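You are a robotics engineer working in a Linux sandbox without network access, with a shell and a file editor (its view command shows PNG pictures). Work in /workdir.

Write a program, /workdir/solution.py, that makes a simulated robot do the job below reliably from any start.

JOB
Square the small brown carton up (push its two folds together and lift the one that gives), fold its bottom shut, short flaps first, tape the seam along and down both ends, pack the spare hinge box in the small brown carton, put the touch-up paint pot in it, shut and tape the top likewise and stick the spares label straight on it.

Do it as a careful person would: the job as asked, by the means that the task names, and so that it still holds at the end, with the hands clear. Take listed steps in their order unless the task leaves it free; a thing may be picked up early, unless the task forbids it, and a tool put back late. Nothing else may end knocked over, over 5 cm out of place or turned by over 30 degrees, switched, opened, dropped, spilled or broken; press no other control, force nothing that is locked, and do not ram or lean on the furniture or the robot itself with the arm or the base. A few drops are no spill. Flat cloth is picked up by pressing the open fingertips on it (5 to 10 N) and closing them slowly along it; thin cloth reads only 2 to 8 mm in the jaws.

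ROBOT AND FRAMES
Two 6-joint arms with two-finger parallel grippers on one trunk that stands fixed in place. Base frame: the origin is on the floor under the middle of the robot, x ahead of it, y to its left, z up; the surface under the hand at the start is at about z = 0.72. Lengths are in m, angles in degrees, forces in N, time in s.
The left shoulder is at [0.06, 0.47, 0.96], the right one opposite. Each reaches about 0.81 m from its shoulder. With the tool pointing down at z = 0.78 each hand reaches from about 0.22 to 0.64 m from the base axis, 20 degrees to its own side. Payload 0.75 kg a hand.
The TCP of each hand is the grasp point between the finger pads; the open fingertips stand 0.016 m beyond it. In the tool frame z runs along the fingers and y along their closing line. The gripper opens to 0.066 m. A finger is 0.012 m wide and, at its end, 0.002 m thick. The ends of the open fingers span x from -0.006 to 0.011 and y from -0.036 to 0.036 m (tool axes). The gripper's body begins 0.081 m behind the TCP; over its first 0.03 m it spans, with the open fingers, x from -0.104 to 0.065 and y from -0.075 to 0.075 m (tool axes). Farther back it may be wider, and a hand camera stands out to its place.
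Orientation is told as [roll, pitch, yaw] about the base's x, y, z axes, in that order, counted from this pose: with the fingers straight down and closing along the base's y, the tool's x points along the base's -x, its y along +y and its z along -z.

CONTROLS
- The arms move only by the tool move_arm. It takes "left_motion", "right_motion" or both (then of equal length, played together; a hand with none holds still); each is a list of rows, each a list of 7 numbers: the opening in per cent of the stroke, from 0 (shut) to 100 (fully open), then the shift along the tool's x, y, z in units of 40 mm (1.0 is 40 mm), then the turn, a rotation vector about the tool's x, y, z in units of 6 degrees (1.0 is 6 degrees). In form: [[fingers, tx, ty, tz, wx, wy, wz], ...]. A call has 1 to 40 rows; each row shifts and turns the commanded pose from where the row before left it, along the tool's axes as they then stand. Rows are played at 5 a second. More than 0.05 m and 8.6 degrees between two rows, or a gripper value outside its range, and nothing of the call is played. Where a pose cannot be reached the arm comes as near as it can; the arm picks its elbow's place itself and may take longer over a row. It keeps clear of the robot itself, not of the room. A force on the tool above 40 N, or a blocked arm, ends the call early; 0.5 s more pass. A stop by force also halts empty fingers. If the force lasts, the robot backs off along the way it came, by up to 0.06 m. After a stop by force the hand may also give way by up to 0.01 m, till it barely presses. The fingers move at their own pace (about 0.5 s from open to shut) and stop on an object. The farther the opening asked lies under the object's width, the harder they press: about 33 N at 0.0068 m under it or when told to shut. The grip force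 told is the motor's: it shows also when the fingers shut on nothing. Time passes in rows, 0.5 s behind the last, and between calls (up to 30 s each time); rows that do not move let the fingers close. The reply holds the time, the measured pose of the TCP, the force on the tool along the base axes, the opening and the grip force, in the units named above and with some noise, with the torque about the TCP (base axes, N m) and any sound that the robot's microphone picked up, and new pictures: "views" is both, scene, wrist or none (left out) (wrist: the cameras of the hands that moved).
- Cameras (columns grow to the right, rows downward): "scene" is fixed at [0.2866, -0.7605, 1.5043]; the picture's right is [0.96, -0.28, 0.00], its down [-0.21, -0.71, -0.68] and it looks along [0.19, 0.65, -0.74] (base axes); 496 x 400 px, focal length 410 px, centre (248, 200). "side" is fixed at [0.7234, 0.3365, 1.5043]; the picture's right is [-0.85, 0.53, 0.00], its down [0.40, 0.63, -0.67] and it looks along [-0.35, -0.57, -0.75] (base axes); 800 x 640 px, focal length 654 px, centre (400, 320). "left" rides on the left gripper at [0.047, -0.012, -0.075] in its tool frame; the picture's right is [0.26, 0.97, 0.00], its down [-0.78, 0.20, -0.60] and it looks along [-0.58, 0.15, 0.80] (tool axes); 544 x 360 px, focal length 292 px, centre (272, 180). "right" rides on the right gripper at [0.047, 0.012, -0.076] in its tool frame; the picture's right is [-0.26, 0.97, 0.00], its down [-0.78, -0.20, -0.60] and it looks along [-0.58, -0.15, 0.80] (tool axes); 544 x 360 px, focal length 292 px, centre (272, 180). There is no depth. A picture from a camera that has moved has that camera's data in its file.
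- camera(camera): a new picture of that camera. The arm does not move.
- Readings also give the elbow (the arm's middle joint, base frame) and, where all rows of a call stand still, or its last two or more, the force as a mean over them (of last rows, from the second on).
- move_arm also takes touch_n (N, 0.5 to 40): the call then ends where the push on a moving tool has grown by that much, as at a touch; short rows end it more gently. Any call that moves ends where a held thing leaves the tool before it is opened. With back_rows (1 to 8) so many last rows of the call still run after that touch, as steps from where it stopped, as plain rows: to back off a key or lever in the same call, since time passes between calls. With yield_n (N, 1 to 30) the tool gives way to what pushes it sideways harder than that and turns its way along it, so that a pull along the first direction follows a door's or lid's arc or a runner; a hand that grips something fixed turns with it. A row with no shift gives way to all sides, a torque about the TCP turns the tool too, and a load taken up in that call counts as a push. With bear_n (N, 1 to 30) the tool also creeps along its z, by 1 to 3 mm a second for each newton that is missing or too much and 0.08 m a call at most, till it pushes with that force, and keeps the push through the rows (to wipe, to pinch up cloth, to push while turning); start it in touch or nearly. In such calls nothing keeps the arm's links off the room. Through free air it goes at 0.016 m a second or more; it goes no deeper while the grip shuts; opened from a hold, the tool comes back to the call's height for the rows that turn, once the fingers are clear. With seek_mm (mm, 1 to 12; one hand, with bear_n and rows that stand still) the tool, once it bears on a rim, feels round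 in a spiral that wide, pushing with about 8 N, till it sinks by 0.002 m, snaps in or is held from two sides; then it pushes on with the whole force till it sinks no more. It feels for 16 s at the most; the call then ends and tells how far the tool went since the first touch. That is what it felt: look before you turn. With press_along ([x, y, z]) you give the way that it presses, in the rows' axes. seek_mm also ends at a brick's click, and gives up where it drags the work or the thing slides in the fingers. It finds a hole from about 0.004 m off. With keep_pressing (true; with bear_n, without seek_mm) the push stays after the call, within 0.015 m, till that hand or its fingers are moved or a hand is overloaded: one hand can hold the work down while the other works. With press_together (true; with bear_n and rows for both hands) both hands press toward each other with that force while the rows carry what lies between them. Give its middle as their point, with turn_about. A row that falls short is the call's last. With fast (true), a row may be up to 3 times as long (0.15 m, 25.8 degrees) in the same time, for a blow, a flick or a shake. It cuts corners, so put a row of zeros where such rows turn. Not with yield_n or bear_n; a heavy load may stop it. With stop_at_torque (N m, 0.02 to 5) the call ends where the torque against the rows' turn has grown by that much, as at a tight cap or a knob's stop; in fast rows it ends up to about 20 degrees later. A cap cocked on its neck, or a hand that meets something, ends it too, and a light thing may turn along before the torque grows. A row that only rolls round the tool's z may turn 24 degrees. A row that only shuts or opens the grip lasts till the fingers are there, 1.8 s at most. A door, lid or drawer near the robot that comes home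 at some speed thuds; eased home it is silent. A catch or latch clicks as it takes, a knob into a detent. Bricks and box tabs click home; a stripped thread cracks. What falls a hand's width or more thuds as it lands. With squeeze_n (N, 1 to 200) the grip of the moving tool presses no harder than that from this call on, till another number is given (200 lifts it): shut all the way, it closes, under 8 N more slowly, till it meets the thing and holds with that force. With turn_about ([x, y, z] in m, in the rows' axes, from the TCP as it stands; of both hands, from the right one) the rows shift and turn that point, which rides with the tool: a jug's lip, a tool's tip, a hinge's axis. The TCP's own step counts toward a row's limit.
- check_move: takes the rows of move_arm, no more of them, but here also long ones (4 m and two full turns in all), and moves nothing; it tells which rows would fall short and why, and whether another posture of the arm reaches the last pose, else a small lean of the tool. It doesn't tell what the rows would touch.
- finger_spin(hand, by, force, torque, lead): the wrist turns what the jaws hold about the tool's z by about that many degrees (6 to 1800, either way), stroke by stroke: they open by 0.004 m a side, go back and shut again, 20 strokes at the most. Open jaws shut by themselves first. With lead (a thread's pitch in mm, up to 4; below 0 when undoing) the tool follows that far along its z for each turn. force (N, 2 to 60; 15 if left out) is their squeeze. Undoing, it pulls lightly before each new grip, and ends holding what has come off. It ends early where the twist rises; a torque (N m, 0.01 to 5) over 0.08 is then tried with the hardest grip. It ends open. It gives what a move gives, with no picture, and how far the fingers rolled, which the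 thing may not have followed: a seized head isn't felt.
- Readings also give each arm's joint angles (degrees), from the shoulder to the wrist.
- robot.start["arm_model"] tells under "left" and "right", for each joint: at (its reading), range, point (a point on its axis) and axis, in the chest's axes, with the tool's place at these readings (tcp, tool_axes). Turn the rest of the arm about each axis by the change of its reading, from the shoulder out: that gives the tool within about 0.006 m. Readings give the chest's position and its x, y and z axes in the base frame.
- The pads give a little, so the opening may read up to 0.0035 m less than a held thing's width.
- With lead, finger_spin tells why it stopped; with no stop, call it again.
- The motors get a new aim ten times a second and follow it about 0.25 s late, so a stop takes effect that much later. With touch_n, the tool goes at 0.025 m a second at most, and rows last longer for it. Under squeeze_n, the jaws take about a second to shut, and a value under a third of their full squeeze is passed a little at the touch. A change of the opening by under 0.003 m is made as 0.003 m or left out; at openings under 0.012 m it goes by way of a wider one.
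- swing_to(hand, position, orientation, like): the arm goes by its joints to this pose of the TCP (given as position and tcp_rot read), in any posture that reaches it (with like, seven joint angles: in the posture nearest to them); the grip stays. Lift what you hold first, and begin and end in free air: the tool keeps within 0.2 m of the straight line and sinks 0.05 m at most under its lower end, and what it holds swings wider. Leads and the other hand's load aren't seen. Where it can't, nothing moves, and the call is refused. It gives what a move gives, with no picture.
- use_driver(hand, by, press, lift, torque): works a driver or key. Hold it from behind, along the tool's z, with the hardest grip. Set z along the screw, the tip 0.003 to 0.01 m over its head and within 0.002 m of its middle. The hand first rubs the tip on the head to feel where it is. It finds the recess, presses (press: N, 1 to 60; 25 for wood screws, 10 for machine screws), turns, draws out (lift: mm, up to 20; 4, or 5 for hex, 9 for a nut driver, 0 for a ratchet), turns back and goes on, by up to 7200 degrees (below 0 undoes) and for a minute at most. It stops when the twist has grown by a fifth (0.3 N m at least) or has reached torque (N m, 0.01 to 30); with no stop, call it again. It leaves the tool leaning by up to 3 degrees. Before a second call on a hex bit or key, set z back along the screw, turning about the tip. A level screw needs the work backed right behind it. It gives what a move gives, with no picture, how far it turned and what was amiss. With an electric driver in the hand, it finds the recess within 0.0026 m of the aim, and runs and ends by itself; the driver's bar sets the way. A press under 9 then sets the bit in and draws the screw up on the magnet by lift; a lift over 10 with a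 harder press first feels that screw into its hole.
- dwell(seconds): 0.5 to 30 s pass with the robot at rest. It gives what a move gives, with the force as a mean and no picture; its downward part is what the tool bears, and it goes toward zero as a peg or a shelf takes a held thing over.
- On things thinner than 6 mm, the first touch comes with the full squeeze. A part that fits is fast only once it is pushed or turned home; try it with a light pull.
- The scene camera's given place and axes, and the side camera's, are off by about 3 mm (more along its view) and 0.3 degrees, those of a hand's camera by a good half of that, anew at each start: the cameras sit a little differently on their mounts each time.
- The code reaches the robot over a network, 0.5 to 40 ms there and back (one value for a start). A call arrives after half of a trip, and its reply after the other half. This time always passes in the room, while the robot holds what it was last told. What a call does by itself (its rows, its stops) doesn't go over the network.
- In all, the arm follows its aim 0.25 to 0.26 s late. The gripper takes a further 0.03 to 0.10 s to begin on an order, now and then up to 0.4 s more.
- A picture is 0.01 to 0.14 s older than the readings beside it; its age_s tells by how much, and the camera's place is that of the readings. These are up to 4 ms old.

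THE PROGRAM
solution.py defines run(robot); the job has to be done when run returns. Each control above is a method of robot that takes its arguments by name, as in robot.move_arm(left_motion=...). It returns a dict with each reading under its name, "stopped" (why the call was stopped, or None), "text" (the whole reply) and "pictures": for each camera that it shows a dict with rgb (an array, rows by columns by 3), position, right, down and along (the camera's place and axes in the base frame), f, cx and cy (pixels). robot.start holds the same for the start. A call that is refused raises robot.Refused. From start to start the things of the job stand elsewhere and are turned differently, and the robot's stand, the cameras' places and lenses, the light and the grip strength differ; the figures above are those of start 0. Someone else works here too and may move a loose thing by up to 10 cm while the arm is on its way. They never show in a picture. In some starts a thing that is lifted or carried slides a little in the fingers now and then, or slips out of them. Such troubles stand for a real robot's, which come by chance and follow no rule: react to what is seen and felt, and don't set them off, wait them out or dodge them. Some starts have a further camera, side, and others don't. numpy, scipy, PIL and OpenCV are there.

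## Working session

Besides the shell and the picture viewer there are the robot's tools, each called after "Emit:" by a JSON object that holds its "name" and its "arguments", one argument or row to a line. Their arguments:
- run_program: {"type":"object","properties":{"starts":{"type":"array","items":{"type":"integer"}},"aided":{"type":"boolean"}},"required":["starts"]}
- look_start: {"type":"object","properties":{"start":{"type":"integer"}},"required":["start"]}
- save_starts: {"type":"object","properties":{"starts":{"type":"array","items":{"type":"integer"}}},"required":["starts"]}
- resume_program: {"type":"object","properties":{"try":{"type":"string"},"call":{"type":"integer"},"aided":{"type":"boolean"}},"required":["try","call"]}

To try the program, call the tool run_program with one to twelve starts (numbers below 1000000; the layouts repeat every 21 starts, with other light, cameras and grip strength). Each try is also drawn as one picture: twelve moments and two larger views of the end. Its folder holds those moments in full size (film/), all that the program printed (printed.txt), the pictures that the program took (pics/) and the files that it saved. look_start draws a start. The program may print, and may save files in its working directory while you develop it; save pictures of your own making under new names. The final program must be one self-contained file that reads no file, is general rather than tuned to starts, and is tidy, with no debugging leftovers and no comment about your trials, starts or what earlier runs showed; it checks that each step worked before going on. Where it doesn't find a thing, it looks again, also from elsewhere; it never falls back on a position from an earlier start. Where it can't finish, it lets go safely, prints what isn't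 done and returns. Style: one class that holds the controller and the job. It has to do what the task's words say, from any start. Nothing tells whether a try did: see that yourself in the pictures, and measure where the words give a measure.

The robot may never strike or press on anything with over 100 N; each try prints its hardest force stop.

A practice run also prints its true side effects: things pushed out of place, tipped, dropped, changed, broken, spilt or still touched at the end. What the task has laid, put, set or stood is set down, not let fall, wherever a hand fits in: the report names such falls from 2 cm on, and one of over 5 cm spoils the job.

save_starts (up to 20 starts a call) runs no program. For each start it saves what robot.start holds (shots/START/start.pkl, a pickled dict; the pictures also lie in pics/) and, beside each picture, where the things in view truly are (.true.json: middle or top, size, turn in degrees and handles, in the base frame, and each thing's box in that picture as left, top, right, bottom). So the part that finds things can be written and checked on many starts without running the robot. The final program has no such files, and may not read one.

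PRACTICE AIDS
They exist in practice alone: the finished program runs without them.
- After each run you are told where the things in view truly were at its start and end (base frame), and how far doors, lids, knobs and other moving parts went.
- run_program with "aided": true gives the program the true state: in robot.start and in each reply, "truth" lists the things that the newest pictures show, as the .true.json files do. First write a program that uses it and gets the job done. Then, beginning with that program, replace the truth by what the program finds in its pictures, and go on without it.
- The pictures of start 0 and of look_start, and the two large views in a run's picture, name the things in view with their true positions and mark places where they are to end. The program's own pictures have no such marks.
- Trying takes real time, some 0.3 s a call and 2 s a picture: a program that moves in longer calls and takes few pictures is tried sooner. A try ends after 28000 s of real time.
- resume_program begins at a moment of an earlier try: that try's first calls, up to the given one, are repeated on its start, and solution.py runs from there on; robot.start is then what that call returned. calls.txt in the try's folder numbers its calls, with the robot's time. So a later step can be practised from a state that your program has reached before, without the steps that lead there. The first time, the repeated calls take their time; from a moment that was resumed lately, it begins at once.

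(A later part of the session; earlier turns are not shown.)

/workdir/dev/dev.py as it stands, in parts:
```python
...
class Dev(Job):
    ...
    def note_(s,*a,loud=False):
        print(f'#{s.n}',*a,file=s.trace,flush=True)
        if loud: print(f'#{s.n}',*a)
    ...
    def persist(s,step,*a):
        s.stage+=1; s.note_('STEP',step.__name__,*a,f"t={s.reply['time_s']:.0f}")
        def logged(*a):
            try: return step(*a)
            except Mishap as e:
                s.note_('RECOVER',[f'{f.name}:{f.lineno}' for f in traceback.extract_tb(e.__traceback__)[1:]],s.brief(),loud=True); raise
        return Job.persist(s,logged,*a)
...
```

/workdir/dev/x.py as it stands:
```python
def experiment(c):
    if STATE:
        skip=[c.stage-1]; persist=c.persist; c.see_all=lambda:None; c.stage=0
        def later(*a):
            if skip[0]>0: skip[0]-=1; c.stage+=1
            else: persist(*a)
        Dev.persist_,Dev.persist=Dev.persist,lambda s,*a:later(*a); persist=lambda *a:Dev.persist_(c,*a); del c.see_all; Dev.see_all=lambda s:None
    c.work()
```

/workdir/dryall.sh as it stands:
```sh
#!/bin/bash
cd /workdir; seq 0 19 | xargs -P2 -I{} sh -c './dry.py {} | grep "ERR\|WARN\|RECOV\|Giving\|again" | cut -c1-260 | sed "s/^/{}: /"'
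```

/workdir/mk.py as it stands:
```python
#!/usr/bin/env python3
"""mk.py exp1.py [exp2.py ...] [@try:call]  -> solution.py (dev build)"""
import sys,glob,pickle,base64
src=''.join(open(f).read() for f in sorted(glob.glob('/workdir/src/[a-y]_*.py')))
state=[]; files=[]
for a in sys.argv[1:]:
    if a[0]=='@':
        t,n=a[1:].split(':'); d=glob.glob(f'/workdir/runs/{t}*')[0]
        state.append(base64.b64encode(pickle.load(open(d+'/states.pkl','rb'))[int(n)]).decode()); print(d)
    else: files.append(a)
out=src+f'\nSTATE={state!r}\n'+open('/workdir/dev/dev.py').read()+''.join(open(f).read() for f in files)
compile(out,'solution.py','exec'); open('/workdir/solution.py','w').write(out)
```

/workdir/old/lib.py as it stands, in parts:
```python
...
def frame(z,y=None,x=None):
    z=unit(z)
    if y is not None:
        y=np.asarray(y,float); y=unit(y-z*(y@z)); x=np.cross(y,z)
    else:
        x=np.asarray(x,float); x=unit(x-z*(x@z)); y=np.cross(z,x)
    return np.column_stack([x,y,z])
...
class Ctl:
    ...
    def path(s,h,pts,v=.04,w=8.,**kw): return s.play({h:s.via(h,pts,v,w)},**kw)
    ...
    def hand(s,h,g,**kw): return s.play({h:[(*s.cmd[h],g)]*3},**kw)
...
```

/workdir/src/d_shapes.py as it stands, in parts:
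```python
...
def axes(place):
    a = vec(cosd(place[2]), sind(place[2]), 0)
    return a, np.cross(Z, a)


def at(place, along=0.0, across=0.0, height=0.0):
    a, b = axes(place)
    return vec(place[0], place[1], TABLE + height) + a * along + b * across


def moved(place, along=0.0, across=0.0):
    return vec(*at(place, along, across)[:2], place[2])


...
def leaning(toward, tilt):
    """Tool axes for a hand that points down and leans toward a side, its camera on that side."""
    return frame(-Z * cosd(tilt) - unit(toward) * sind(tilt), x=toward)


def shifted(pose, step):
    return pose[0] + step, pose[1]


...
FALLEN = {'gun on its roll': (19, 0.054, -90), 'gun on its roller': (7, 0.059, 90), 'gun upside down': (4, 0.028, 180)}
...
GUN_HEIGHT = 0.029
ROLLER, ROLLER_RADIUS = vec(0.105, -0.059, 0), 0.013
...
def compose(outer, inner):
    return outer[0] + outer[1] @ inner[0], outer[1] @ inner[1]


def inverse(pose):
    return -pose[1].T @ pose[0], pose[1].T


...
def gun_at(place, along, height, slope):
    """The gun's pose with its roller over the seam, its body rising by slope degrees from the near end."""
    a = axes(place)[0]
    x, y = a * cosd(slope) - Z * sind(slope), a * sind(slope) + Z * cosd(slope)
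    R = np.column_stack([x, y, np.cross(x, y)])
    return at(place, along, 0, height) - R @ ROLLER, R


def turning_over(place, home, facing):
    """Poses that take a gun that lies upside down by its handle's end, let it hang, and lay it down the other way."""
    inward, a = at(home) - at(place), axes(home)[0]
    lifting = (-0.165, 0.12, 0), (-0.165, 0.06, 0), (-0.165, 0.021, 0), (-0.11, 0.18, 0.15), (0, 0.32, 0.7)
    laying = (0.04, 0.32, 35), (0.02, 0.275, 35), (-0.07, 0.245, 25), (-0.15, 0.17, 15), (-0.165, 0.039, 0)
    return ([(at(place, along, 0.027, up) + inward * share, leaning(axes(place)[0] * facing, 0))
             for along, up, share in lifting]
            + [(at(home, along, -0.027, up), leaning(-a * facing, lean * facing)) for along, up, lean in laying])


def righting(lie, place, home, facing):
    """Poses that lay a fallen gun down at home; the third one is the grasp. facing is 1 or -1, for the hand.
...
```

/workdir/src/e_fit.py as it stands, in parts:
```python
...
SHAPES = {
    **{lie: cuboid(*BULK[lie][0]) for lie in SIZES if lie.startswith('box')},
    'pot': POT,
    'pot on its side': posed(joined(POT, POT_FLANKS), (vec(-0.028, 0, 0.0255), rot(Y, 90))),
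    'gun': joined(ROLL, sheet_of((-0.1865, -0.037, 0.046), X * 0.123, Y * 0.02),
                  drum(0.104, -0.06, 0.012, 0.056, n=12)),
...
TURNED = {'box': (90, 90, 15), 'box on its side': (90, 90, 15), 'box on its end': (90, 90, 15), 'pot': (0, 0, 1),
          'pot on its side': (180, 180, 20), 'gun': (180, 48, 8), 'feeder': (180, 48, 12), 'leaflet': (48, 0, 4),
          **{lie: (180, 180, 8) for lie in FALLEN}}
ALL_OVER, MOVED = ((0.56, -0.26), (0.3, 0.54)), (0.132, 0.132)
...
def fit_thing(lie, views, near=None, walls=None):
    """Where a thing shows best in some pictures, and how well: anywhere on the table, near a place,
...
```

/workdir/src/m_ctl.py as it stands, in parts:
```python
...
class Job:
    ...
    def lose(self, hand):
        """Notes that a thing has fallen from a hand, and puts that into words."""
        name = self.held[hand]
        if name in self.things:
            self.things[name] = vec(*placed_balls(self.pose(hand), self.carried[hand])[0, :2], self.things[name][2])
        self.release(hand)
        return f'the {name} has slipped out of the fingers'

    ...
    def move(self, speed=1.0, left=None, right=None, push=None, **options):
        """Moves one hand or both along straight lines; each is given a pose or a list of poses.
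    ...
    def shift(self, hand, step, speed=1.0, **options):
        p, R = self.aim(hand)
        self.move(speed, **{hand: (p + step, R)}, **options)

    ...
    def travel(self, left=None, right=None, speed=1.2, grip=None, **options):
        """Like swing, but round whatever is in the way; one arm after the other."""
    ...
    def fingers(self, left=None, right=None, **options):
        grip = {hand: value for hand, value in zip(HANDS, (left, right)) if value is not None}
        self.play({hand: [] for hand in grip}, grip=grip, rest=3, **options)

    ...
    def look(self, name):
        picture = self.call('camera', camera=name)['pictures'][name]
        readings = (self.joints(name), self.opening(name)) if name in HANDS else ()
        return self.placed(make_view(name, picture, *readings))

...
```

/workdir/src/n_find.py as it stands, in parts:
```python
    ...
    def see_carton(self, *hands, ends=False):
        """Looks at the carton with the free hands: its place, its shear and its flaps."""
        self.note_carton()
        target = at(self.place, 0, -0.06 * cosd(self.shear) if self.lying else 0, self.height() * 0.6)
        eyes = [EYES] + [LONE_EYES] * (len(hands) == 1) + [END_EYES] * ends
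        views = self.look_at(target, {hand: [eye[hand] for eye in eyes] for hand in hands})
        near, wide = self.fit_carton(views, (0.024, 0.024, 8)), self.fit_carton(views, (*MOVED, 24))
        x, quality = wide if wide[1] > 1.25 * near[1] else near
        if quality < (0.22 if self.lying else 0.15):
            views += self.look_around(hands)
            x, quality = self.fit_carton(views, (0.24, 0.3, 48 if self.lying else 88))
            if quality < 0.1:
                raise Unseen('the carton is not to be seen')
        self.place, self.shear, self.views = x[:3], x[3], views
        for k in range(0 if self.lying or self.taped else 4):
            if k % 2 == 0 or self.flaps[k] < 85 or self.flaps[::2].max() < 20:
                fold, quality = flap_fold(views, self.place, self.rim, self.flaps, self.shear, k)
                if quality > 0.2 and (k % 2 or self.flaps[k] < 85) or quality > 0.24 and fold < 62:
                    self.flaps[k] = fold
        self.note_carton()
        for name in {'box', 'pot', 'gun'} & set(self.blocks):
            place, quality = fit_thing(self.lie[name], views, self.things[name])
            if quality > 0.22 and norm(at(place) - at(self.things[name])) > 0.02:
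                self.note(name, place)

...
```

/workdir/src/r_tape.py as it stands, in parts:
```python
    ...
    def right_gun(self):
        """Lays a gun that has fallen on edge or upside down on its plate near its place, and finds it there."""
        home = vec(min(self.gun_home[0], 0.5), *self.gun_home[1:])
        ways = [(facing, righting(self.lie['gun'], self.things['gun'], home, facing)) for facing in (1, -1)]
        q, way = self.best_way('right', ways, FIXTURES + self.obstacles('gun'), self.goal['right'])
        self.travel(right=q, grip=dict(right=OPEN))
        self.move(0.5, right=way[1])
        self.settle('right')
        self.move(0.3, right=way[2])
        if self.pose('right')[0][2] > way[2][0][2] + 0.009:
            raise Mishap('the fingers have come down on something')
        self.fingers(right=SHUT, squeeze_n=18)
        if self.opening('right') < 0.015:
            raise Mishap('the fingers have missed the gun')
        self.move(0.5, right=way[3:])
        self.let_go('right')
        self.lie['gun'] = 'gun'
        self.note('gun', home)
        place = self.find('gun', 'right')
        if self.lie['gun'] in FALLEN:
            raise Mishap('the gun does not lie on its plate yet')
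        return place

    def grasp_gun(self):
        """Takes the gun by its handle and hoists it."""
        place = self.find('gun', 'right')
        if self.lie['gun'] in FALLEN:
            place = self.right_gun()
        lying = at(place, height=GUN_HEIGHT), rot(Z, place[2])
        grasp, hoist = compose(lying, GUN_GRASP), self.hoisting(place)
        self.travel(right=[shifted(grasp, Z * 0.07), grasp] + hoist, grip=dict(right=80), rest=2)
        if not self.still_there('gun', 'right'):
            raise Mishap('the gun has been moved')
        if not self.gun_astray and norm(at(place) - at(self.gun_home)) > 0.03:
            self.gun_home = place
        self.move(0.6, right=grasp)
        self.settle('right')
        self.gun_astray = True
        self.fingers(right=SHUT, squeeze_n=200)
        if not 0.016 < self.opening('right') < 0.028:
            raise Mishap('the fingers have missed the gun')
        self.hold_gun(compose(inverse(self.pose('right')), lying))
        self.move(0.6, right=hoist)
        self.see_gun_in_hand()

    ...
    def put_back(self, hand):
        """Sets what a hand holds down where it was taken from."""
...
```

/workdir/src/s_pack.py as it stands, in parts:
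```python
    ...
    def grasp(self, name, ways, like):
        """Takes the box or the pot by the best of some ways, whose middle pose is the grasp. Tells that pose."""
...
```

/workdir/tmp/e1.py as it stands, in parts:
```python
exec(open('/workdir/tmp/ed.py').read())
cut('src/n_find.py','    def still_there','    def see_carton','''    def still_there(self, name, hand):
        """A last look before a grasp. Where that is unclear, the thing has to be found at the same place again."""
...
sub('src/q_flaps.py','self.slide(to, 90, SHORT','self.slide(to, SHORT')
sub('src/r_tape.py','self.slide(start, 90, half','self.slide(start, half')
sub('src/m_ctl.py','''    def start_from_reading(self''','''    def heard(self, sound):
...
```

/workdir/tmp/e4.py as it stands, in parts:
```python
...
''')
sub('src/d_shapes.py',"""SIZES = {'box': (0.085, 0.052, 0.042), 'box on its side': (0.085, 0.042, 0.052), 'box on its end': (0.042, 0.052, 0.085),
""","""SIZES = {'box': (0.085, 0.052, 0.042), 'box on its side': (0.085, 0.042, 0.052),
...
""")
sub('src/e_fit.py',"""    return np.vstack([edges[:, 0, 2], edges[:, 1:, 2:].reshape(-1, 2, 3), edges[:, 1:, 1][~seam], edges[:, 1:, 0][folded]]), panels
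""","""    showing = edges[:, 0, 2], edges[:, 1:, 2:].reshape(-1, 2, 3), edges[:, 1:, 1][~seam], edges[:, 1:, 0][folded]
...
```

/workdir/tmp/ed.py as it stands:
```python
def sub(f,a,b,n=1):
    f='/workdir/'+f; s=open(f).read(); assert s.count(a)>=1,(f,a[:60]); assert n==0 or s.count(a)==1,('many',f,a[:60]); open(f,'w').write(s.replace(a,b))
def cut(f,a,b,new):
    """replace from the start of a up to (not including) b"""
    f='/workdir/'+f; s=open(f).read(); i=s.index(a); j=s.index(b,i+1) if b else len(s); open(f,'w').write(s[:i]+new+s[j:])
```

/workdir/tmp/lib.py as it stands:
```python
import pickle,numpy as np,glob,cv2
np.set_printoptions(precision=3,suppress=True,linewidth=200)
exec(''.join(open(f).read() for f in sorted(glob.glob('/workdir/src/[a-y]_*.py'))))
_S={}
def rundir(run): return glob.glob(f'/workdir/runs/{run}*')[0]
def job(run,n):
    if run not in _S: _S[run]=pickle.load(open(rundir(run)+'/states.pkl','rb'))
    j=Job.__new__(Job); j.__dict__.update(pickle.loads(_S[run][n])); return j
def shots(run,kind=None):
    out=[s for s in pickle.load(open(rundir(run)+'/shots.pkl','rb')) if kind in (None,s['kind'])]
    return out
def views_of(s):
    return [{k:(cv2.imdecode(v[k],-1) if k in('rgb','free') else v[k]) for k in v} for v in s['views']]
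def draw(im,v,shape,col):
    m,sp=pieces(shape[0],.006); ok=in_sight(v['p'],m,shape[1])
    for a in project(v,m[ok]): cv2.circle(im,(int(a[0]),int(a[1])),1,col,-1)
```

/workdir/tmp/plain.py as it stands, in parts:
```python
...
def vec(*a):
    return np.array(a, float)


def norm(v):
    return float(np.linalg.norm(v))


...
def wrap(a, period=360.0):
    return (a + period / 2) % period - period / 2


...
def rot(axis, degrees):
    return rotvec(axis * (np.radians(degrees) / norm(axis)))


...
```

```bash
cd /workdir && cat > dev/e63.py <<'E'
def experiment(c):
    c.persist(c.tidy_gun)
    c.look('scene'); g=c.T['red tape gun']; c.note_('BACK',g['centre'],g['yaw'],g['tilt'],loud=True)
    # stand it on its roller: take it as for righting, backwards
    c.persist(c.grasp_gun)
    p,R=gun_at(vec(.62,-.42,10),0,.022,7)
    R2=rot(R[:,0],-14)@R; p=p+R@ROLLER-R2@ROLLER
    pose=compose((p,R2),inverse(c.in_hand))
    c.travel(right=[shifted(pose,Z*.12),pose],speed=.8); c.move(.4,right=pose,rest=2)
    c.lose('right'); c.fingers(right=70); c.look('scene'); g=c.T['red tape gun']; c.note_('OPEN',g['centre'],g['yaw'],g['tilt'],loud=True)
    c.shift('right',-R[:,1]*0+R[:,2]*.05,.3); c.shift('right',Z*.1+R[:,2]*.02,.5)
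    c.look('scene'); g=c.T['red tape gun']; c.note_('DROP',g['centre'],g['yaw'],g['tilt'],loud=True)
    c.persist(c.tidy_gun)
    c.look('scene'); g=c.T['red tape gun']; c.note_('BACK',g['centre'],g['yaw'],g['tilt'],loud=True)
E
./mk.py dev/e63.py @109_start70038:769
```

```text
/workdir/runs/109_start70038
```

Emit:
{"name": "resume_program", "arguments": {
  "try": "109_start70038",
  "call": 769,
  "aided": true
}}

```text
start 70038: the program ran to its end; ended at 1469 s after 75 calls; force stops 0; side effects: none; picture: runs/110_start70038/film.png
truly, at the start (base frame, m): small brown carton middle [0.468, -0.068, 0.722], turned -88.0 degrees; spare hinge box middle [0.443, -0.416, 0.741], turned -30.0 degrees; small brown carton inside top [0.423, -0.069, 0.808], turned -88.0 degrees; touch-up paint pot middle [0.592, -0.429, 0.748], turned -98.0 degrees; spares label middle [0.524, 0.15, 0.795], turned -95.0 degrees; small brown carton left bottom flap middle [0.377, -0.035, 0.729], turned to 0.0 degrees (shut 90.0, open 0.0); small brown carton front bottom flap middle [0.374, -0.071, 0.722], turned to 0.0 degrees (shut 90.0, open 0.0); small brown carton left wall middle [0.467, -0.032, 0.729], turned to 2.0 degrees (shut 90.0, open 0.0); label feeder middle [0.55, 0.148, 0.757], turned -95.0 degrees; red tape gun middle [0.434, -0.54, 0.749], turned 1.0 degrees; small brown carton left top flap middle [0.557, -0.03, 0.729], turned to 0.0 degrees (shut 90.0, open 0.0); small brown carton back wall middle [0.473, -0.237, 0.732], turned to 178.0 degrees (shut 90.0, open 0.0); small brown carton back bottom flap middle [0.379, -0.24, 0.732], turned to 0.0 degrees (shut 90.0, open 0.0); small brown carton front top flap middle [0.562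, -0.065, 0.722], turned to 0.0 degrees (shut 90.0, open 0.0); small brown carton right top flap middle [0.564, -0.27, 0.725], turned to -0.0 degrees (shut 90.0, open 0.0); small brown carton back top flap middle [0.567, -0.234, 0.732], turned to 0.0 degrees (shut 90.0, open 0.0)
truly, at the end (base frame, m): small brown carton middle [0.359, -0.153, 0.772], turned 155.0 degrees; spares label middle [0.409, -0.034, 0.825], turned -115.0 degrees; red tape gun middle [0.435, -0.268, 0.749], turned -10.0 degrees; small brown carton right top flap middle [0.322, -0.039, 0.815], turned to 95.8 degrees (shut 90.0, open 0.0); small brown carton left top flap middle [0.464, -0.108, 0.817], turned to 92.7 degrees (shut 90.0, open 0.0); small brown carton back top flap middle [0.408, -0.033, 0.823], turned to 90.4 degrees (shut 90.0, open 0.0); small brown carton front top flap middle [0.377, -0.114, 0.823], turned to 90.2 degrees (shut 90.0, open 0.0); small brown carton left wall middle [0.503, -0.125, 0.772], turned to 87.8 degrees (shut 90.0, open 0.0); small brown carton right wall middle [0.283, -0.022, 0.772], turned to 87.8 degrees (shut 90.0, open 0.0); small brown carton back wall middle [0.427, 0.007, 0.772], turned to 92.2 degrees (shut 90.0, open 0.0); carton leaflet middle [0.746, -0.192, 0.853], turned -90.0 degrees; label feeder middle [0.55, 0.148, 0.757], turned -95.0 degrees; orange t-shirt middle [0.428, -0.748, 0.762], its own corners (two of the hem, then the upper outer ends) [[0.332, -0.756, 0.722], [0.438, -0.729, 0.722], [0.348, -0.878, 0.732], [0.356, -0.689, 0.721]], the middle of its top edge [0.537, -0.78, 0.725], 12% lying open
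truly, parts that move: small brown carton left bottom flap turns from 90 (shut) to 0 (open) degrees: 0 at the start, 0 to 0 on the way, 0 at the end; small brown carton front bottom flap turns from 90 (shut) to 0 (open) degrees: 0 at the start, 0 to 0 on the way, 0 at the end; small brown carton left wall turns from 90 (shut) to 0 (open) degrees: 2 at the start, 2 to 87.8 on the way, 87.8 at the end; small brown carton left top flap turns from 90 (shut) to 0 (open) degrees: 0 at the start, 0 to 92.7 on the way, 92.7 at the end; small brown carton back wall turns from 90 (shut) to 0 (open) degrees: 178 at the start, 92.2 to 178 on the way, 92.2 at the end; small brown carton back bottom flap turns from 90 (shut) to 0 (open) degrees: 0 at the start, 0 to 0 on the way, 0 at the end; small brown carton front top flap turns from 90 (shut) to 0 (open) degrees: 0 at the start, 0 to 90.2 on the way, 90.2 at the end; small brown carton right top flap turns from 90 (shut) to 0 (open) degrees: -0 at the start, -0 to 95.8 on the way, 95.8 at the end
#774 thing grasp_gun:1894 find:1339 gun 3 28 6 4 15 err[3 0 -115] t0
#774 RECOVER ['tidy_gun:1959', 'grasp_gun:1899', 'travel:1151', 'posture:947'] C[359 -153 772] 155 t90 w88
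Mishap: the right hand cannot reach [ 0.5  -0.18  0.81].
#788 thing grasp_gun:1894 find:1339 gun 3 31 5 8 14 err[3 2 -137] t0
#788 RECOVER ['tidy_gun:1959', 'grasp_gun:1899', 'travel:1151', 'posture:947'] C[359 -153 772] 155 t90 w88
Mishap: the right hand cannot reach [ 0.53 -0.2   0.81].
#802 thing grasp_gun:1894 find:1339 gun 3 29 4 5 16 err[3 0 -139] t0
#802 RECOVER ['tidy_gun:1959', 'grasp_gun:1899', 'travel:1151', 'posture:947'] C[359 -153 772] 155 t90 w88
Mishap: the right hand cannot reach [ 0.53 -0.2   0.81].
#816 thing grasp_gun:1894 find:1339 gun 3 29 5 9 17 err[3 2 -107] t0
#816 RECOVER ['tidy_gun:1959', 'grasp_gun:1899', 'travel:1151', 'posture:947'] C[359 -153 772] 155 t90 w88
Mishap: the right hand cannot reach [ 0.49 -0.18  0.81].
#830 thing grasp_gun:1894 find:1339 gun 3 31 4 6 16 err[3 2 -104] t0
#830 RECOVER ['tidy_gun:1959', 'grasp_gun:1899', 'travel:1151', 'posture:947'] C[359 -153 772] 155 t90 w88
Mishap: the right hand cannot reach [ 0.48 -0.18  0.81].
#844 thing grasp_gun:1894 find:1339 gun 3 30 8 5 16 err[3 0 -137] t0
#844 RECOVER ['tidy_gun:1959', 'grasp_gun:1899', 'travel:1151', 'posture:947'] C[359 -153 772] 155 t90 w88
Mishap: the right hand cannot reach [ 0.53 -0.2   0.81].
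ERROR ['experiment:2571', 'persist:2469', 'persist:2366'] Mishap('one step has failed too often')
```

```bash
cd /workdir && cat > tmp/e.py <<'E'
exec(open('/workdir/tmp/ed.py').read())
cut('src/d_shapes.py',"def turning_over",None,'''def by_the_handle(lie, place, home, facing):
    """Poses that take a lying gun by its handle's end, let it hang, and lay it down at home on its plate.
    The third one is the grasp. facing is 1 or -1, for the hand."""
    inward, a, side = at(home) - at(place), axes(home)[0], -1 if lie == 'gun' else 1
    lifting = (-0.165, 0.12, 0), (-0.165, 0.06, 0), (-0.165, 0.023, 0), (-0.11, 0.18, 0.15), (0, 0.32, 0.7)
    laying = (0.04, 0.32, 35), (0.02, 0.275, 35), (-0.07, 0.245, 25), (-0.15, 0.17, 15), (-0.165, 0.039, 0)
    return ([(at(place, along, 0.027 * side, up) + inward * share, leaning(axes(place)[0] * side * facing, 0))
             for along, up, share in lifting]
            + [(at(home, along, -0.027, up), leaning(-a * facing, lean * facing)) for along, up, lean in laying])


def by_the_roll(lie, place, home, facing):
    """Likewise for a gun on edge: it is taken by its roll, set down beside its home and leant over onto its plate."""
    rise, height, roll = FALLEN[lie]
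    side, poses = -np.sign(roll), []
    beside = moved(home + (0, 0, side * rise), 0, side * (height + GUN_HEIGHT))
    for there, up, lean in ((place, 0.1, 0), (place, 0.04, 0), (place, 0, 0), (place, 0.12, 0),
                            (beside, 0.12, 0), (beside, 0, 0), (beside, 0, 25), (beside, 0, 50)):
        a, foot = axes(there)[0], at(there, 0, -side * GUN_HEIGHT)
        R = rot(a, side * lean)
        poses.append((foot + R @ (at(there, -0.026, 0, height + 0.035 + up) - foot), R @ frame(-Z, x=a * facing)))
    return poses
''')
sub('src/r_tape.py',"""Lays a gun that has fallen on edge or upside down on its plate near its place, and finds it there""","""Lays a gun that has fallen awkwardly down on its plate near its place, and finds it there""")
sub('src/r_tape.py',"""        ways = [(facing, righting(self""","""        righting = by_the_handle if self.lie['gun'] in ('gun', 'gun upside down') else by_the_roll
        ways = [(facing, righting(self""")
sub('src/r_tape.py',"""        if self.lie['gun'] in FALLEN:
            place =""","""        if self.lie['gun'] in FALLEN or self.gun_astray and abs(wrap(place[2] - self.gun_home[2])) > 50:
            place =""")
sub('src/r_tape.py',"norm(at(place) - at(self.gun_home)) > 0.03:","norm((place - self.gun_home) * (1, 1, 0.002)) > 0.03:")
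sub('src/e_fit.py',"""'gun': (180, 48, 8), 'feeder': (180, 48, 12), 'leaflet': (48, 0, 4),
          **{lie: (180, 180, 8) for lie in FALLEN}}""","""'feeder': (180, 48, 12), 'leaflet': (48, 0, 4),
          **{lie: (180, 180, 8) for lie in ('gun', *FALLEN)}}""")
sub('src/n_find.py',"""        for name in {'box', 'pot', 'gun'} & set(self.blocks):""","""        for name in {'box', 'pot', 'gun'} & set(self.blocks):""")
E
python3 tmp/e.py; cat > tmp/g6.py <<'E'
exec(open('/workdir/tmp/lib.py').read())
import sys,os,time
runs=sorted(os.path.basename(os.path.dirname(p)) for p in glob.glob('/workdir/runs/*/shots.pkl'))
runs=[r for r in runs if 94<=int(r[:3])<=103][int(sys.argv[1])::2]
Q=[];T=[]
for r in runs:
    for s in shots(r,'gun'):
        g=s['T'].get('red tape gun')
        if not g or g['tilt']>10 or len(s['views'])>3: continue
        V=views_of(s); near=s['state']['things']['gun']; t=time.time()
        F={lie:fit_thing(lie,V,near) for lie in SHAPES if lie.startswith('gun')}; T.append(time.time()-t)
        e=F['gun'][0]-moved(vec(*g['centre'][:2],g['yaw']),.036,.009); e[2]=wrap(e[2]); qs=[q for x,q in F.values()]; Q.append(qs+[norm(e[:2]),abs(e[2])])
        if norm(e[:2])>.01 or abs(e[2])>4 or max(qs[1:])>.75*qs[0]: print(r,s['n'],e,np.round(qs,2))
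print(len(Q),np.min(Q,0),np.max(Q,0),np.mean(T))
E
(python3 tmp/g6.py 0 & python3 tmp/g6.py 1; wait)
```

```text
101_start60026 179 [0.011 0.006 0.333] [0.33 0.04 0.06 0.16]
101_start60026 257 [0.012 0.006 0.333] [0.32 0.04 0.06 0.17]
101_start60026 499 [0.012 0.005 0.333] [0.34 0.03 0.06 0.17]
102_start60026 280 [0.012 0.006 0.333] [0.34 0.05 0.06 0.16]
54 [0.322 0.027 0.03  0.125 0.    0.   ] [0.452 0.06  0.066 0.184 0.014 1.   ] 3.17928773827023
094_start1016 186 [0.01  0.006 0.333] [0.34 0.03 0.04 0.16]
094_start1016 439 [0.01  0.007 0.333] [0.36 0.04 0.06 0.17]
56 [0.301 0.025 0.028 0.121 0.    0.   ] [0.437 0.07  0.076 0.184 0.012 1.333] 3.2670558393001556
```

```bash
cd /workdir && cat >> dev/e63.py <<'E'
    c.persist(c.grasp_gun)
    home=c.gun_home; c.gun_home=vec(.5,-.36,75); c.put_back('right'); c.gun_home=home; c.gun_astray=True
    c.look('scene'); g=c.T['red tape gun']; c.note_('TURNED',g['centre'],g['yaw'],g['tilt'],loud=True)
    c.persist(c.tidy_gun)
    c.look('scene'); g=c.T['red tape gun']; c.note_('BACK',g['centre'],g['yaw'],g['tilt'],loud=True)
E
./mk.py dev/e63.py @110_start70038:774
```

```text
/workdir/runs/110_start70038
```

Emit:
{"name": "resume_program", "arguments": {
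  "try": "110_start70038",
  "call": 774,
  "aided": true
}}

```text
start 70038: the program ran to its end; ended at 1610 s after 131 calls; force stops 0; side effects: none; picture: runs/111_start70038/film.png
truly, at the start (base frame, m): small brown carton middle [0.468, -0.068, 0.722], turned -88.0 degrees; spare hinge box middle [0.443, -0.416, 0.741], turned -30.0 degrees; small brown carton inside top [0.423, -0.069, 0.808], turned -88.0 degrees; touch-up paint pot middle [0.592, -0.429, 0.748], turned -98.0 degrees; spares label middle [0.524, 0.15, 0.795], turned -95.0 degrees; small brown carton left bottom flap middle [0.377, -0.035, 0.729], turned to 0.0 degrees (shut 90.0, open 0.0); small brown carton front bottom flap middle [0.374, -0.071, 0.722], turned to 0.0 degrees (shut 90.0, open 0.0); small brown carton left wall middle [0.467, -0.032, 0.729], turned to 2.0 degrees (shut 90.0, open 0.0); label feeder middle [0.55, 0.148, 0.757], turned -95.0 degrees; red tape gun middle [0.434, -0.54, 0.749], turned 1.0 degrees; small brown carton left top flap middle [0.557, -0.03, 0.729], turned to 0.0 degrees (shut 90.0, open 0.0); small brown carton back wall middle [0.473, -0.237, 0.732], turned to 178.0 degrees (shut 90.0, open 0.0); small brown carton back bottom flap middle [0.379, -0.24, 0.732], turned to 0.0 degrees (shut 90.0, open 0.0); small brown carton front top flap middle [0.562, -0.065, 0.722], turned to 0.0 degrees (shut 90.0, open 0.0); small brown carton right top flap middle [0.564, -0.27, 0.725], turned to -0.0 degrees (shut 90.0, open 0.0); small brown carton back top flap middle [0.567, -0.234, 0.732], turned to 0.0 degrees (shut 90.0, open 0.0)
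truly, at the end (base frame, m): small brown carton middle [0.359, -0.153, 0.772], turned 155.0 degrees; spares label middle [0.409, -0.034, 0.825], turned -115.0 degrees; red tape gun middle [0.433, -0.54, 0.749], turned 1.0 degrees; orange t-shirt middle [0.428, -0.748, 0.762], its own corners (two of the hem, then the upper outer ends) [[0.332, -0.756, 0.722], [0.438, -0.729, 0.722], [0.348, -0.878, 0.732], [0.356, -0.689, 0.721]], the middle of its top edge [0.537, -0.78, 0.725], 12% lying open; small brown carton right top flap middle [0.322, -0.039, 0.815], turned to 95.8 degrees (shut 90.0, open 0.0); small brown carton back top flap middle [0.408, -0.033, 0.823], turned to 90.4 degrees (shut 90.0, open 0.0); small brown carton right wall middle [0.283, -0.022, 0.772], turned to 87.8 degrees (shut 90.0, open 0.0); small brown carton back wall middle [0.427, 0.007, 0.772], turned to 92.2 degrees (shut 90.0, open 0.0); small brown carton front top flap middle [0.377, -0.114, 0.823], turned to 90.2 degrees (shut 90.0, open 0.0); small brown carton left top flap middle [0.464, -0.108, 0.817], turned to 92.7 degrees (shut 90.0, open 0.0); label feeder middle [0.55, 0.148, 0.757], turned -95.0 degrees; small brown carton left wall middle [0.503, -0.125, 0.772], turned to 87.8 degrees (shut 90.0, open 0.0)
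truly, parts that move: small brown carton left bottom flap turns from 90 (shut) to 0 (open) degrees: 0 at the start, 0 to 0 on the way, 0 at the end; small brown carton front bottom flap turns from 90 (shut) to 0 (open) degrees: 0 at the start, 0 to 90 on the way, 90 at the end; small brown carton left wall turns from 90 (shut) to 0 (open) degrees: 2 at the start, 2 to 87.8 on the way, 87.8 at the end; small brown carton left top flap turns from 90 (shut) to 0 (open) degrees: 0 at the start, 0 to 92.7 on the way, 92.7 at the end; small brown carton back wall turns from 90 (shut) to 0 (open) degrees: 178 at the start, 92.2 to 178 on the way, 92.2 at the end; small brown carton back bottom flap turns from 90 (shut) to 0 (open) degrees: 0 at the start, 0 to 0 on the way, 0 at the end; small brown carton front top flap turns from 90 (shut) to 0 (open) degrees: 0 at the start, 0 to 90.2 on the way, 90.2 at the end; small brown carton right top flap turns from 90 (shut) to 0 (open) degrees: -0 at the start, -0 to 95.8 on the way, 95.8 at the end
#799 BACK [0.435, -0.539, 0.749] 1.0 0
#818 OPEN [0.487, -0.429, 0.799] 11.0 77
#821 DROP [0.503, -0.512, 0.862] 1.0 98
#822 TEXT find:1336 heard: thud
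#843 BACK [0.433, -0.538, 0.749] 1.0 0
#865 TURNED [0.499, -0.397, 0.749] 75.0 0
#905 BACK [0.433, -0.54, 0.749] 1.0 0
```

```bash
cd /workdir && ./mk.py dev/x.py && ./dryall.sh; awk 'length>120{print FILENAME": "FNR}' src/*.py
```

```text
(no output)
```

Emit:
{"name": "run_program", "arguments": {
  "starts": [80000,80001,80002,80003,80004,80005,80006,80007,80008,80009,80010,80011],
  "aided": true
}}

```text
start 80000: the program ran to its end; ended at 1121 s after 581 calls; force stops 0; side effects: none; picture: runs/112_start80000/film.png
truly, at the start (base frame, m): small brown carton middle [0.448, -0.113, 0.722], turned -83.0 degrees; spare hinge box middle [0.4, -0.456, 0.741], turned -5.0 degrees; small brown carton inside top [0.404, -0.118, 0.808], turned -83.0 degrees; touch-up paint pot middle [0.512, -0.449, 0.748], turned -113.0 degrees; spares label middle [0.528, 0.122, 0.795], turned -101.0 degrees; small brown carton back bottom flap middle [0.374, -0.292, 0.732], turned to 0.0 degrees (shut 90.0, open 0.0); small brown carton back wall middle [0.468, -0.282, 0.732], turned to 178.0 degrees (shut 90.0, open 0.0); small brown carton right wall middle [0.472, -0.317, 0.725], turned to 2.0 degrees (shut 90.0, open 0.0); small brown carton left bottom flap middle [0.355, -0.088, 0.729], turned to 0.0 degrees (shut 90.0, open 0.0); small brown carton front bottom flap middle [0.355, -0.123, 0.722], turned to 0.0 degrees (shut 90.0, open 0.0); small brown carton left wall middle [0.444, -0.078, 0.729], turned to 2.0 degrees (shut 90.0, open 0.0); small brown carton right top flap middle [0.561, -0.306, 0.725], turned to -0.0 degrees (shut 90.0, open 0.0); small brown carton back top flap middle [0.561, -0.271, 0.732], turned to 0.0 degrees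 (shut 90.0, open 0.0); label feeder middle [0.554, 0.117, 0.757], turned -101.0 degrees; small brown carton left top flap middle [0.534, -0.068, 0.729], turned to 0.0 degrees (shut 90.0, open 0.0); red tape gun middle [0.471, -0.62, 0.749], turned -4.0 degrees
truly, at the end (base frame, m): small brown carton middle [0.344, -0.164, 0.772], turned 146.0 degrees; spare hinge box middle [0.369, -0.118, 0.744], turned -125.0 degrees; small brown carton inside top [0.393, -0.092, 0.728], turned 146.0 degrees; touch-up paint pot middle [0.413, -0.056, 0.751], turned -103.0 degrees; spares label middle [0.414, -0.054, 0.825], turned -125.0 degrees; small brown carton front top flap middle [0.368, -0.128, 0.823], turned to 90.2 degrees (shut 90.0, open 0.0); small brown carton left top flap middle [0.454, -0.136, 0.818], turned to 91.3 degrees (shut 90.0, open 0.0)
truly, parts that move: small brown carton back bottom flap turns from 90 (shut) to 0 (open) degrees: 0 at the start, -1.7 to 90.4 on the way, 90 at the end; small brown carton back wall turns from 90 (shut) to 0 (open) degrees: 178 at the start, 45 to 178 on the way, 92.2 at the end; small brown carton right wall turns from 90 (shut) to 0 (open) degrees: 2 at the start, 2 to 135 on the way, 87.8 at the end; small brown carton left bottom flap turns from 90 (shut) to 0 (open) degrees: 0 at the start, 0 to 159.8 on the way, 92.2 at the end; small brown carton front bottom flap turns from 90 (shut) to 0 (open) degrees: 0 at the start, -4.5 to 90.4 on the way, 90 at the end; small brown carton left wall turns from 90 (shut) to 0 (open) degrees: 2 at the start, 2 to 135 on the way, 87.8 at the end; small brown carton right top flap turns from 90 (shut) to 0 (open) degrees: -0 at the start, -0 to 154.9 on the way, 93.2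 at the end; small brown carton back top flap turns from 90 (shut) to 0 (open) degrees: 0 at the start, -1.1 to 90.4 on the way, 90.3 at the end
#25 all [2 3 0] box[4 2 1] feeder[2 5 0] gun[6 6 0] leaflet[6 4 0] pot[4 3 0]
#223 gun in hand [-83 -25 -5] 52.9 true [-84 -23 -7] 52.2 roller err [-1 1 -5]
#465 gun in hand [-82 -25 -8] 51.3 true [-83 -24 -11] 50.5 roller err [-1 -1 -6]
#575 label -0.2 0.37 [390 -90 -34][90 93 90 91] label[0 43 0] inhand[-191 62 223] y-125.0 t0
The carton is packed, taped and labelled.

start 80001: the program ran to its end; ended at 1042 s after 550 calls; force stops 0; side effects: none; picture: runs/112_start80001/film.png
truly, at the start (base frame, m): small brown carton middle [0.41, -0.105, 0.722], turned -90.0 degrees; spare hinge box middle [0.433, -0.463, 0.741], turned -132.0 degrees; small brown carton inside top [0.365, -0.105, 0.808], turned -90.0 degrees; touch-up paint pot middle [0.54, -0.46, 0.748], turned -90.0 degrees; spares label middle [0.494, 0.11, 0.795], turned -90.0 degrees; small brown carton left bottom flap middle [0.32, -0.07, 0.729], turned to 0.0 degrees (shut 90.0, open 0.0); small brown carton front bottom flap middle [0.316, -0.105, 0.722], turned to 0.0 degrees (shut 90.0, open 0.0); small brown carton left wall middle [0.41, -0.07, 0.729], turned to 2.0 degrees (shut 90.0, open 0.0); small brown carton left top flap middle [0.5, -0.07, 0.729], turned to 0.0 degrees (shut 90.0, open 0.0); red tape gun middle [0.421, -0.587, 0.749], turned 0.0 degrees; small brown carton right wall middle [0.41, -0.31, 0.725], turned to 2.0 degrees (shut 90.0, open 0.0); small brown carton front top flap middle [0.504, -0.105, 0.722], turned to 0.0 degrees (shut 90.0, open 0.0); small brown carton right bottom flap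 middle [0.32, -0.31, 0.725], turned to -0.0 degrees (shut 90.0, open 0.0); small brown carton back wall middle [0.41, -0.275, 0.732], turned to 178.0 degrees (shut 90.0, open 0.0); label feeder middle [0.52, 0.11, 0.757], turned -90.0 degrees; small brown carton back bottom flap middle [0.316, -0.275, 0.732], turned to 0.0 degrees (shut 90.0, open 0.0)
truly, at the end (base frame, m): small brown carton middle [0.339, -0.164, 0.772], turned 148.0 degrees; spare hinge box middle [0.366, -0.122, 0.744], turned -124.0 degrees; small brown carton inside top [0.385, -0.09, 0.728], turned 148.0 degrees; touch-up paint pot middle [0.404, -0.048, 0.751], turned -77.0 degrees; spares label middle [0.404, -0.059, 0.825], turned -122.0 degrees; small brown carton front top flap middle [0.362, -0.127, 0.823], turned to 90.4 degrees (shut 90.0, open 0.0); small brown carton left top flap middle [0.45, -0.132, 0.816], turned to 93.7 degrees (shut 90.0, open 0.0)
truly, parts that move: small brown carton left bottom flap turns from 90 (shut) to 0 (open) degrees: 0 at the start, 0 to 160.9 on the way, 94 at the end; small brown carton front bottom flap turns from 90 (shut) to 0 (open) degrees: 0 at the start, -1.8 to 90.6 on the way, 90 at the end; small brown carton left wall turns from 90 (shut) to 0 (open) degrees: 2 at the start, 2 to 135 on the way, 88.7 at the end; small brown carton left top flap turns from 90 (shut) to 0 (open) degrees: 0 at the start, 0 to 156.3 on the way, 93.7 at the end; small brown carton right wall turns from 90 (shut) to 0 (open) degrees: 2 at the start, 2 to 135 on the way, 88.7 at the end; small brown carton front top flap turns from 90 (shut) to 0 (open) degrees: 0 at the start, -0.9 to 90.5 on the way, 90.4 at the end; small brown carton right bottom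 flap turns from 90 (shut) to 0 (open) degrees: -0 at the start, -0 to 159.7 on the way, 90 at the end; small brown carton back wall turns from 90 (shut) to 0 (open) degrees: 178 at the start, 45 to 178 on the way, 91.3 at the end
#25 all [-1 -1 0] box[1 1 0] feeder[0 2 0] gun[3 2 0] leaflet[2 2 0] pot[1 1 0]
#202 gun in hand [-83 -25 -10] 41.2 true [-82 -26 -10] 41.5 roller err [1 0 2]
#436 gun in hand [-83 -25 -11] 39.5 true [-81 -26 -11] 40.8 roller err [1 -2 5]
#544 label 0.4 0.28 [384 -90 -32][90 95 90 94] label[1 36 0] inhand[-184 84 224] y-122.0 t0
The carton is packed, taped and labelled.

start 80002: the program ran to its end; ended at 1056 s after 567 calls; force stops 0; side effects: none; picture: runs/112_start80002/film.png
truly, at the start (base frame, m): small brown carton middle [0.414, -0.039, 0.722], turned -83.0 degrees; spare hinge box middle [0.497, -0.391, 0.741], turned 3.0 degrees; small brown carton inside top [0.37, -0.044, 0.808], turned -83.0 degrees; touch-up paint pot middle [0.593, -0.397, 0.748], turned -92.0 degrees; spares label middle [0.573, 0.148, 0.795], turned -103.0 degrees; small brown carton back bottom flap middle [0.342, -0.219, 0.732], turned to 0.0 degrees (shut 90.0, open 0.0); small brown carton right bottom flap middle [0.35, -0.253, 0.725], turned to -0.0 degrees (shut 90.0, open 0.0); small brown carton back wall middle [0.435, -0.207, 0.732], turned to 178.0 degrees (shut 90.0, open 0.0); small brown carton right wall middle [0.439, -0.242, 0.725], turned to 2.0 degrees (shut 90.0, open 0.0); small brown carton right top flap middle [0.529, -0.231, 0.725], turned to -0.0 degrees (shut 90.0, open 0.0); small brown carton back top flap middle [0.528, -0.196, 0.732], turned to 0.0 degrees (shut 90.0, open 0.0); small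 brown carton front bottom flap middle [0.321, -0.05, 0.722], turned to 0.0 degrees (shut 90.0, open 0.0); small brown carton left bottom flap middle [0.32, -0.015, 0.729], turned to 0.0 degrees (shut 90.0, open 0.0); red tape gun middle [0.464, -0.519, 0.749], turned -2.0 degrees; small brown carton left wall middle [0.41, -0.004, 0.729], turned to 2.0 degrees (shut 90.0, open 0.0); small brown carton front top flap middle [0.507, -0.027, 0.722], turned to 0.0 degrees (shut 90.0, open 0.0)
truly, at the end (base frame, m): small brown carton middle [0.35, -0.167, 0.772], turned 148.0 degrees; spare hinge box middle [0.372, -0.126, 0.744], turned -122.0 degrees; small brown carton inside top [0.396, -0.093, 0.728], turned 148.0 degrees; touch-up paint pot middle [0.417, -0.051, 0.751], turned -79.0 degrees; spares label middle [0.415, -0.057, 0.825], turned -123.0 degrees; small brown carton front top flap middle [0.373, -0.13, 0.823], turned to 90.2 degrees (shut 90.0, open 0.0); small brown carton left top flap middle [0.459, -0.135, 0.819], turned to 90.8 degrees (shut 90.0, open 0.0); red tape gun middle [0.465, -0.521, 0.749], turned -3.0 degrees
truly, parts that move: small brown carton back bottom flap turns from 90 (shut) to 0 (open) degrees: 0 at the start, -0.8 to 90.4 on the way, 90 at the end; small brown carton right bottom flap turns from 90 (shut) to 0 (open) degrees: -0 at the start, -0.1 to 158.2 on the way, 89.7 at the end; small brown carton back wall turns from 90 (shut) to 0 (open) degrees: 178 at the start, 45 to 178 on the way, 91.9 at the end; small brown carton right wall turns from 90 (shut) to 0 (open) degrees: 2 at the start, 2 to 135 on the way, 88.1 at the end; small brown carton right top flap turns from 90 (shut) to 0 (open) degrees: -0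 at the start, -0 to 156.4 on the way, 94 at the end; small brown carton back top flap turns from 90 (shut) to 0 (open) degrees: 0 at the start, -1.7 to 90.4 on the way, 90.4 at the end; small brown carton front bottom flap turns from 90 (shut) to 0 (open) degrees: 0 at the start, -1.5 to 90.5 on the way, 90 at the end; small brown carton left bottom flap turns from 90 (shut) to 0 (open) degrees: 0 at the start, 0 to 160.2 on the way, 91.6 at the end
#25 all [0 -1 0] box[2 1 1] feeder[1 0 0] gun[1 1 0] leaflet[2 1 0] pot[0 1 0]
#200 gun in hand [-82 -25 -7] 52.2 true [-82 -25 -5] 52.3 roller err [0 -1 3]
#295 still box 0.06 [-42 -78 8]
#295 RECOVER ['pack:2205', 'put_in:2227', 'grasp:2162'] C[357 -171 772] 176 t90 w88
Mishap: the box has been moved.
#457 gun in hand [-81 -25 -3] 39.7 true [-79 -25 -2] 38.9 roller err [2 2 -1]
#561 label -1.1 0.32 [393 -92 -32][90 94 90 91] label[0 41 0] inhand[-188 77 228] y-123.0 t0
The carton is packed, taped and labelled.

start 80003: the program ran to its end; ended at 1036 s after 543 calls; force stops 0; side effects: none; picture: runs/112_start80003/film.png
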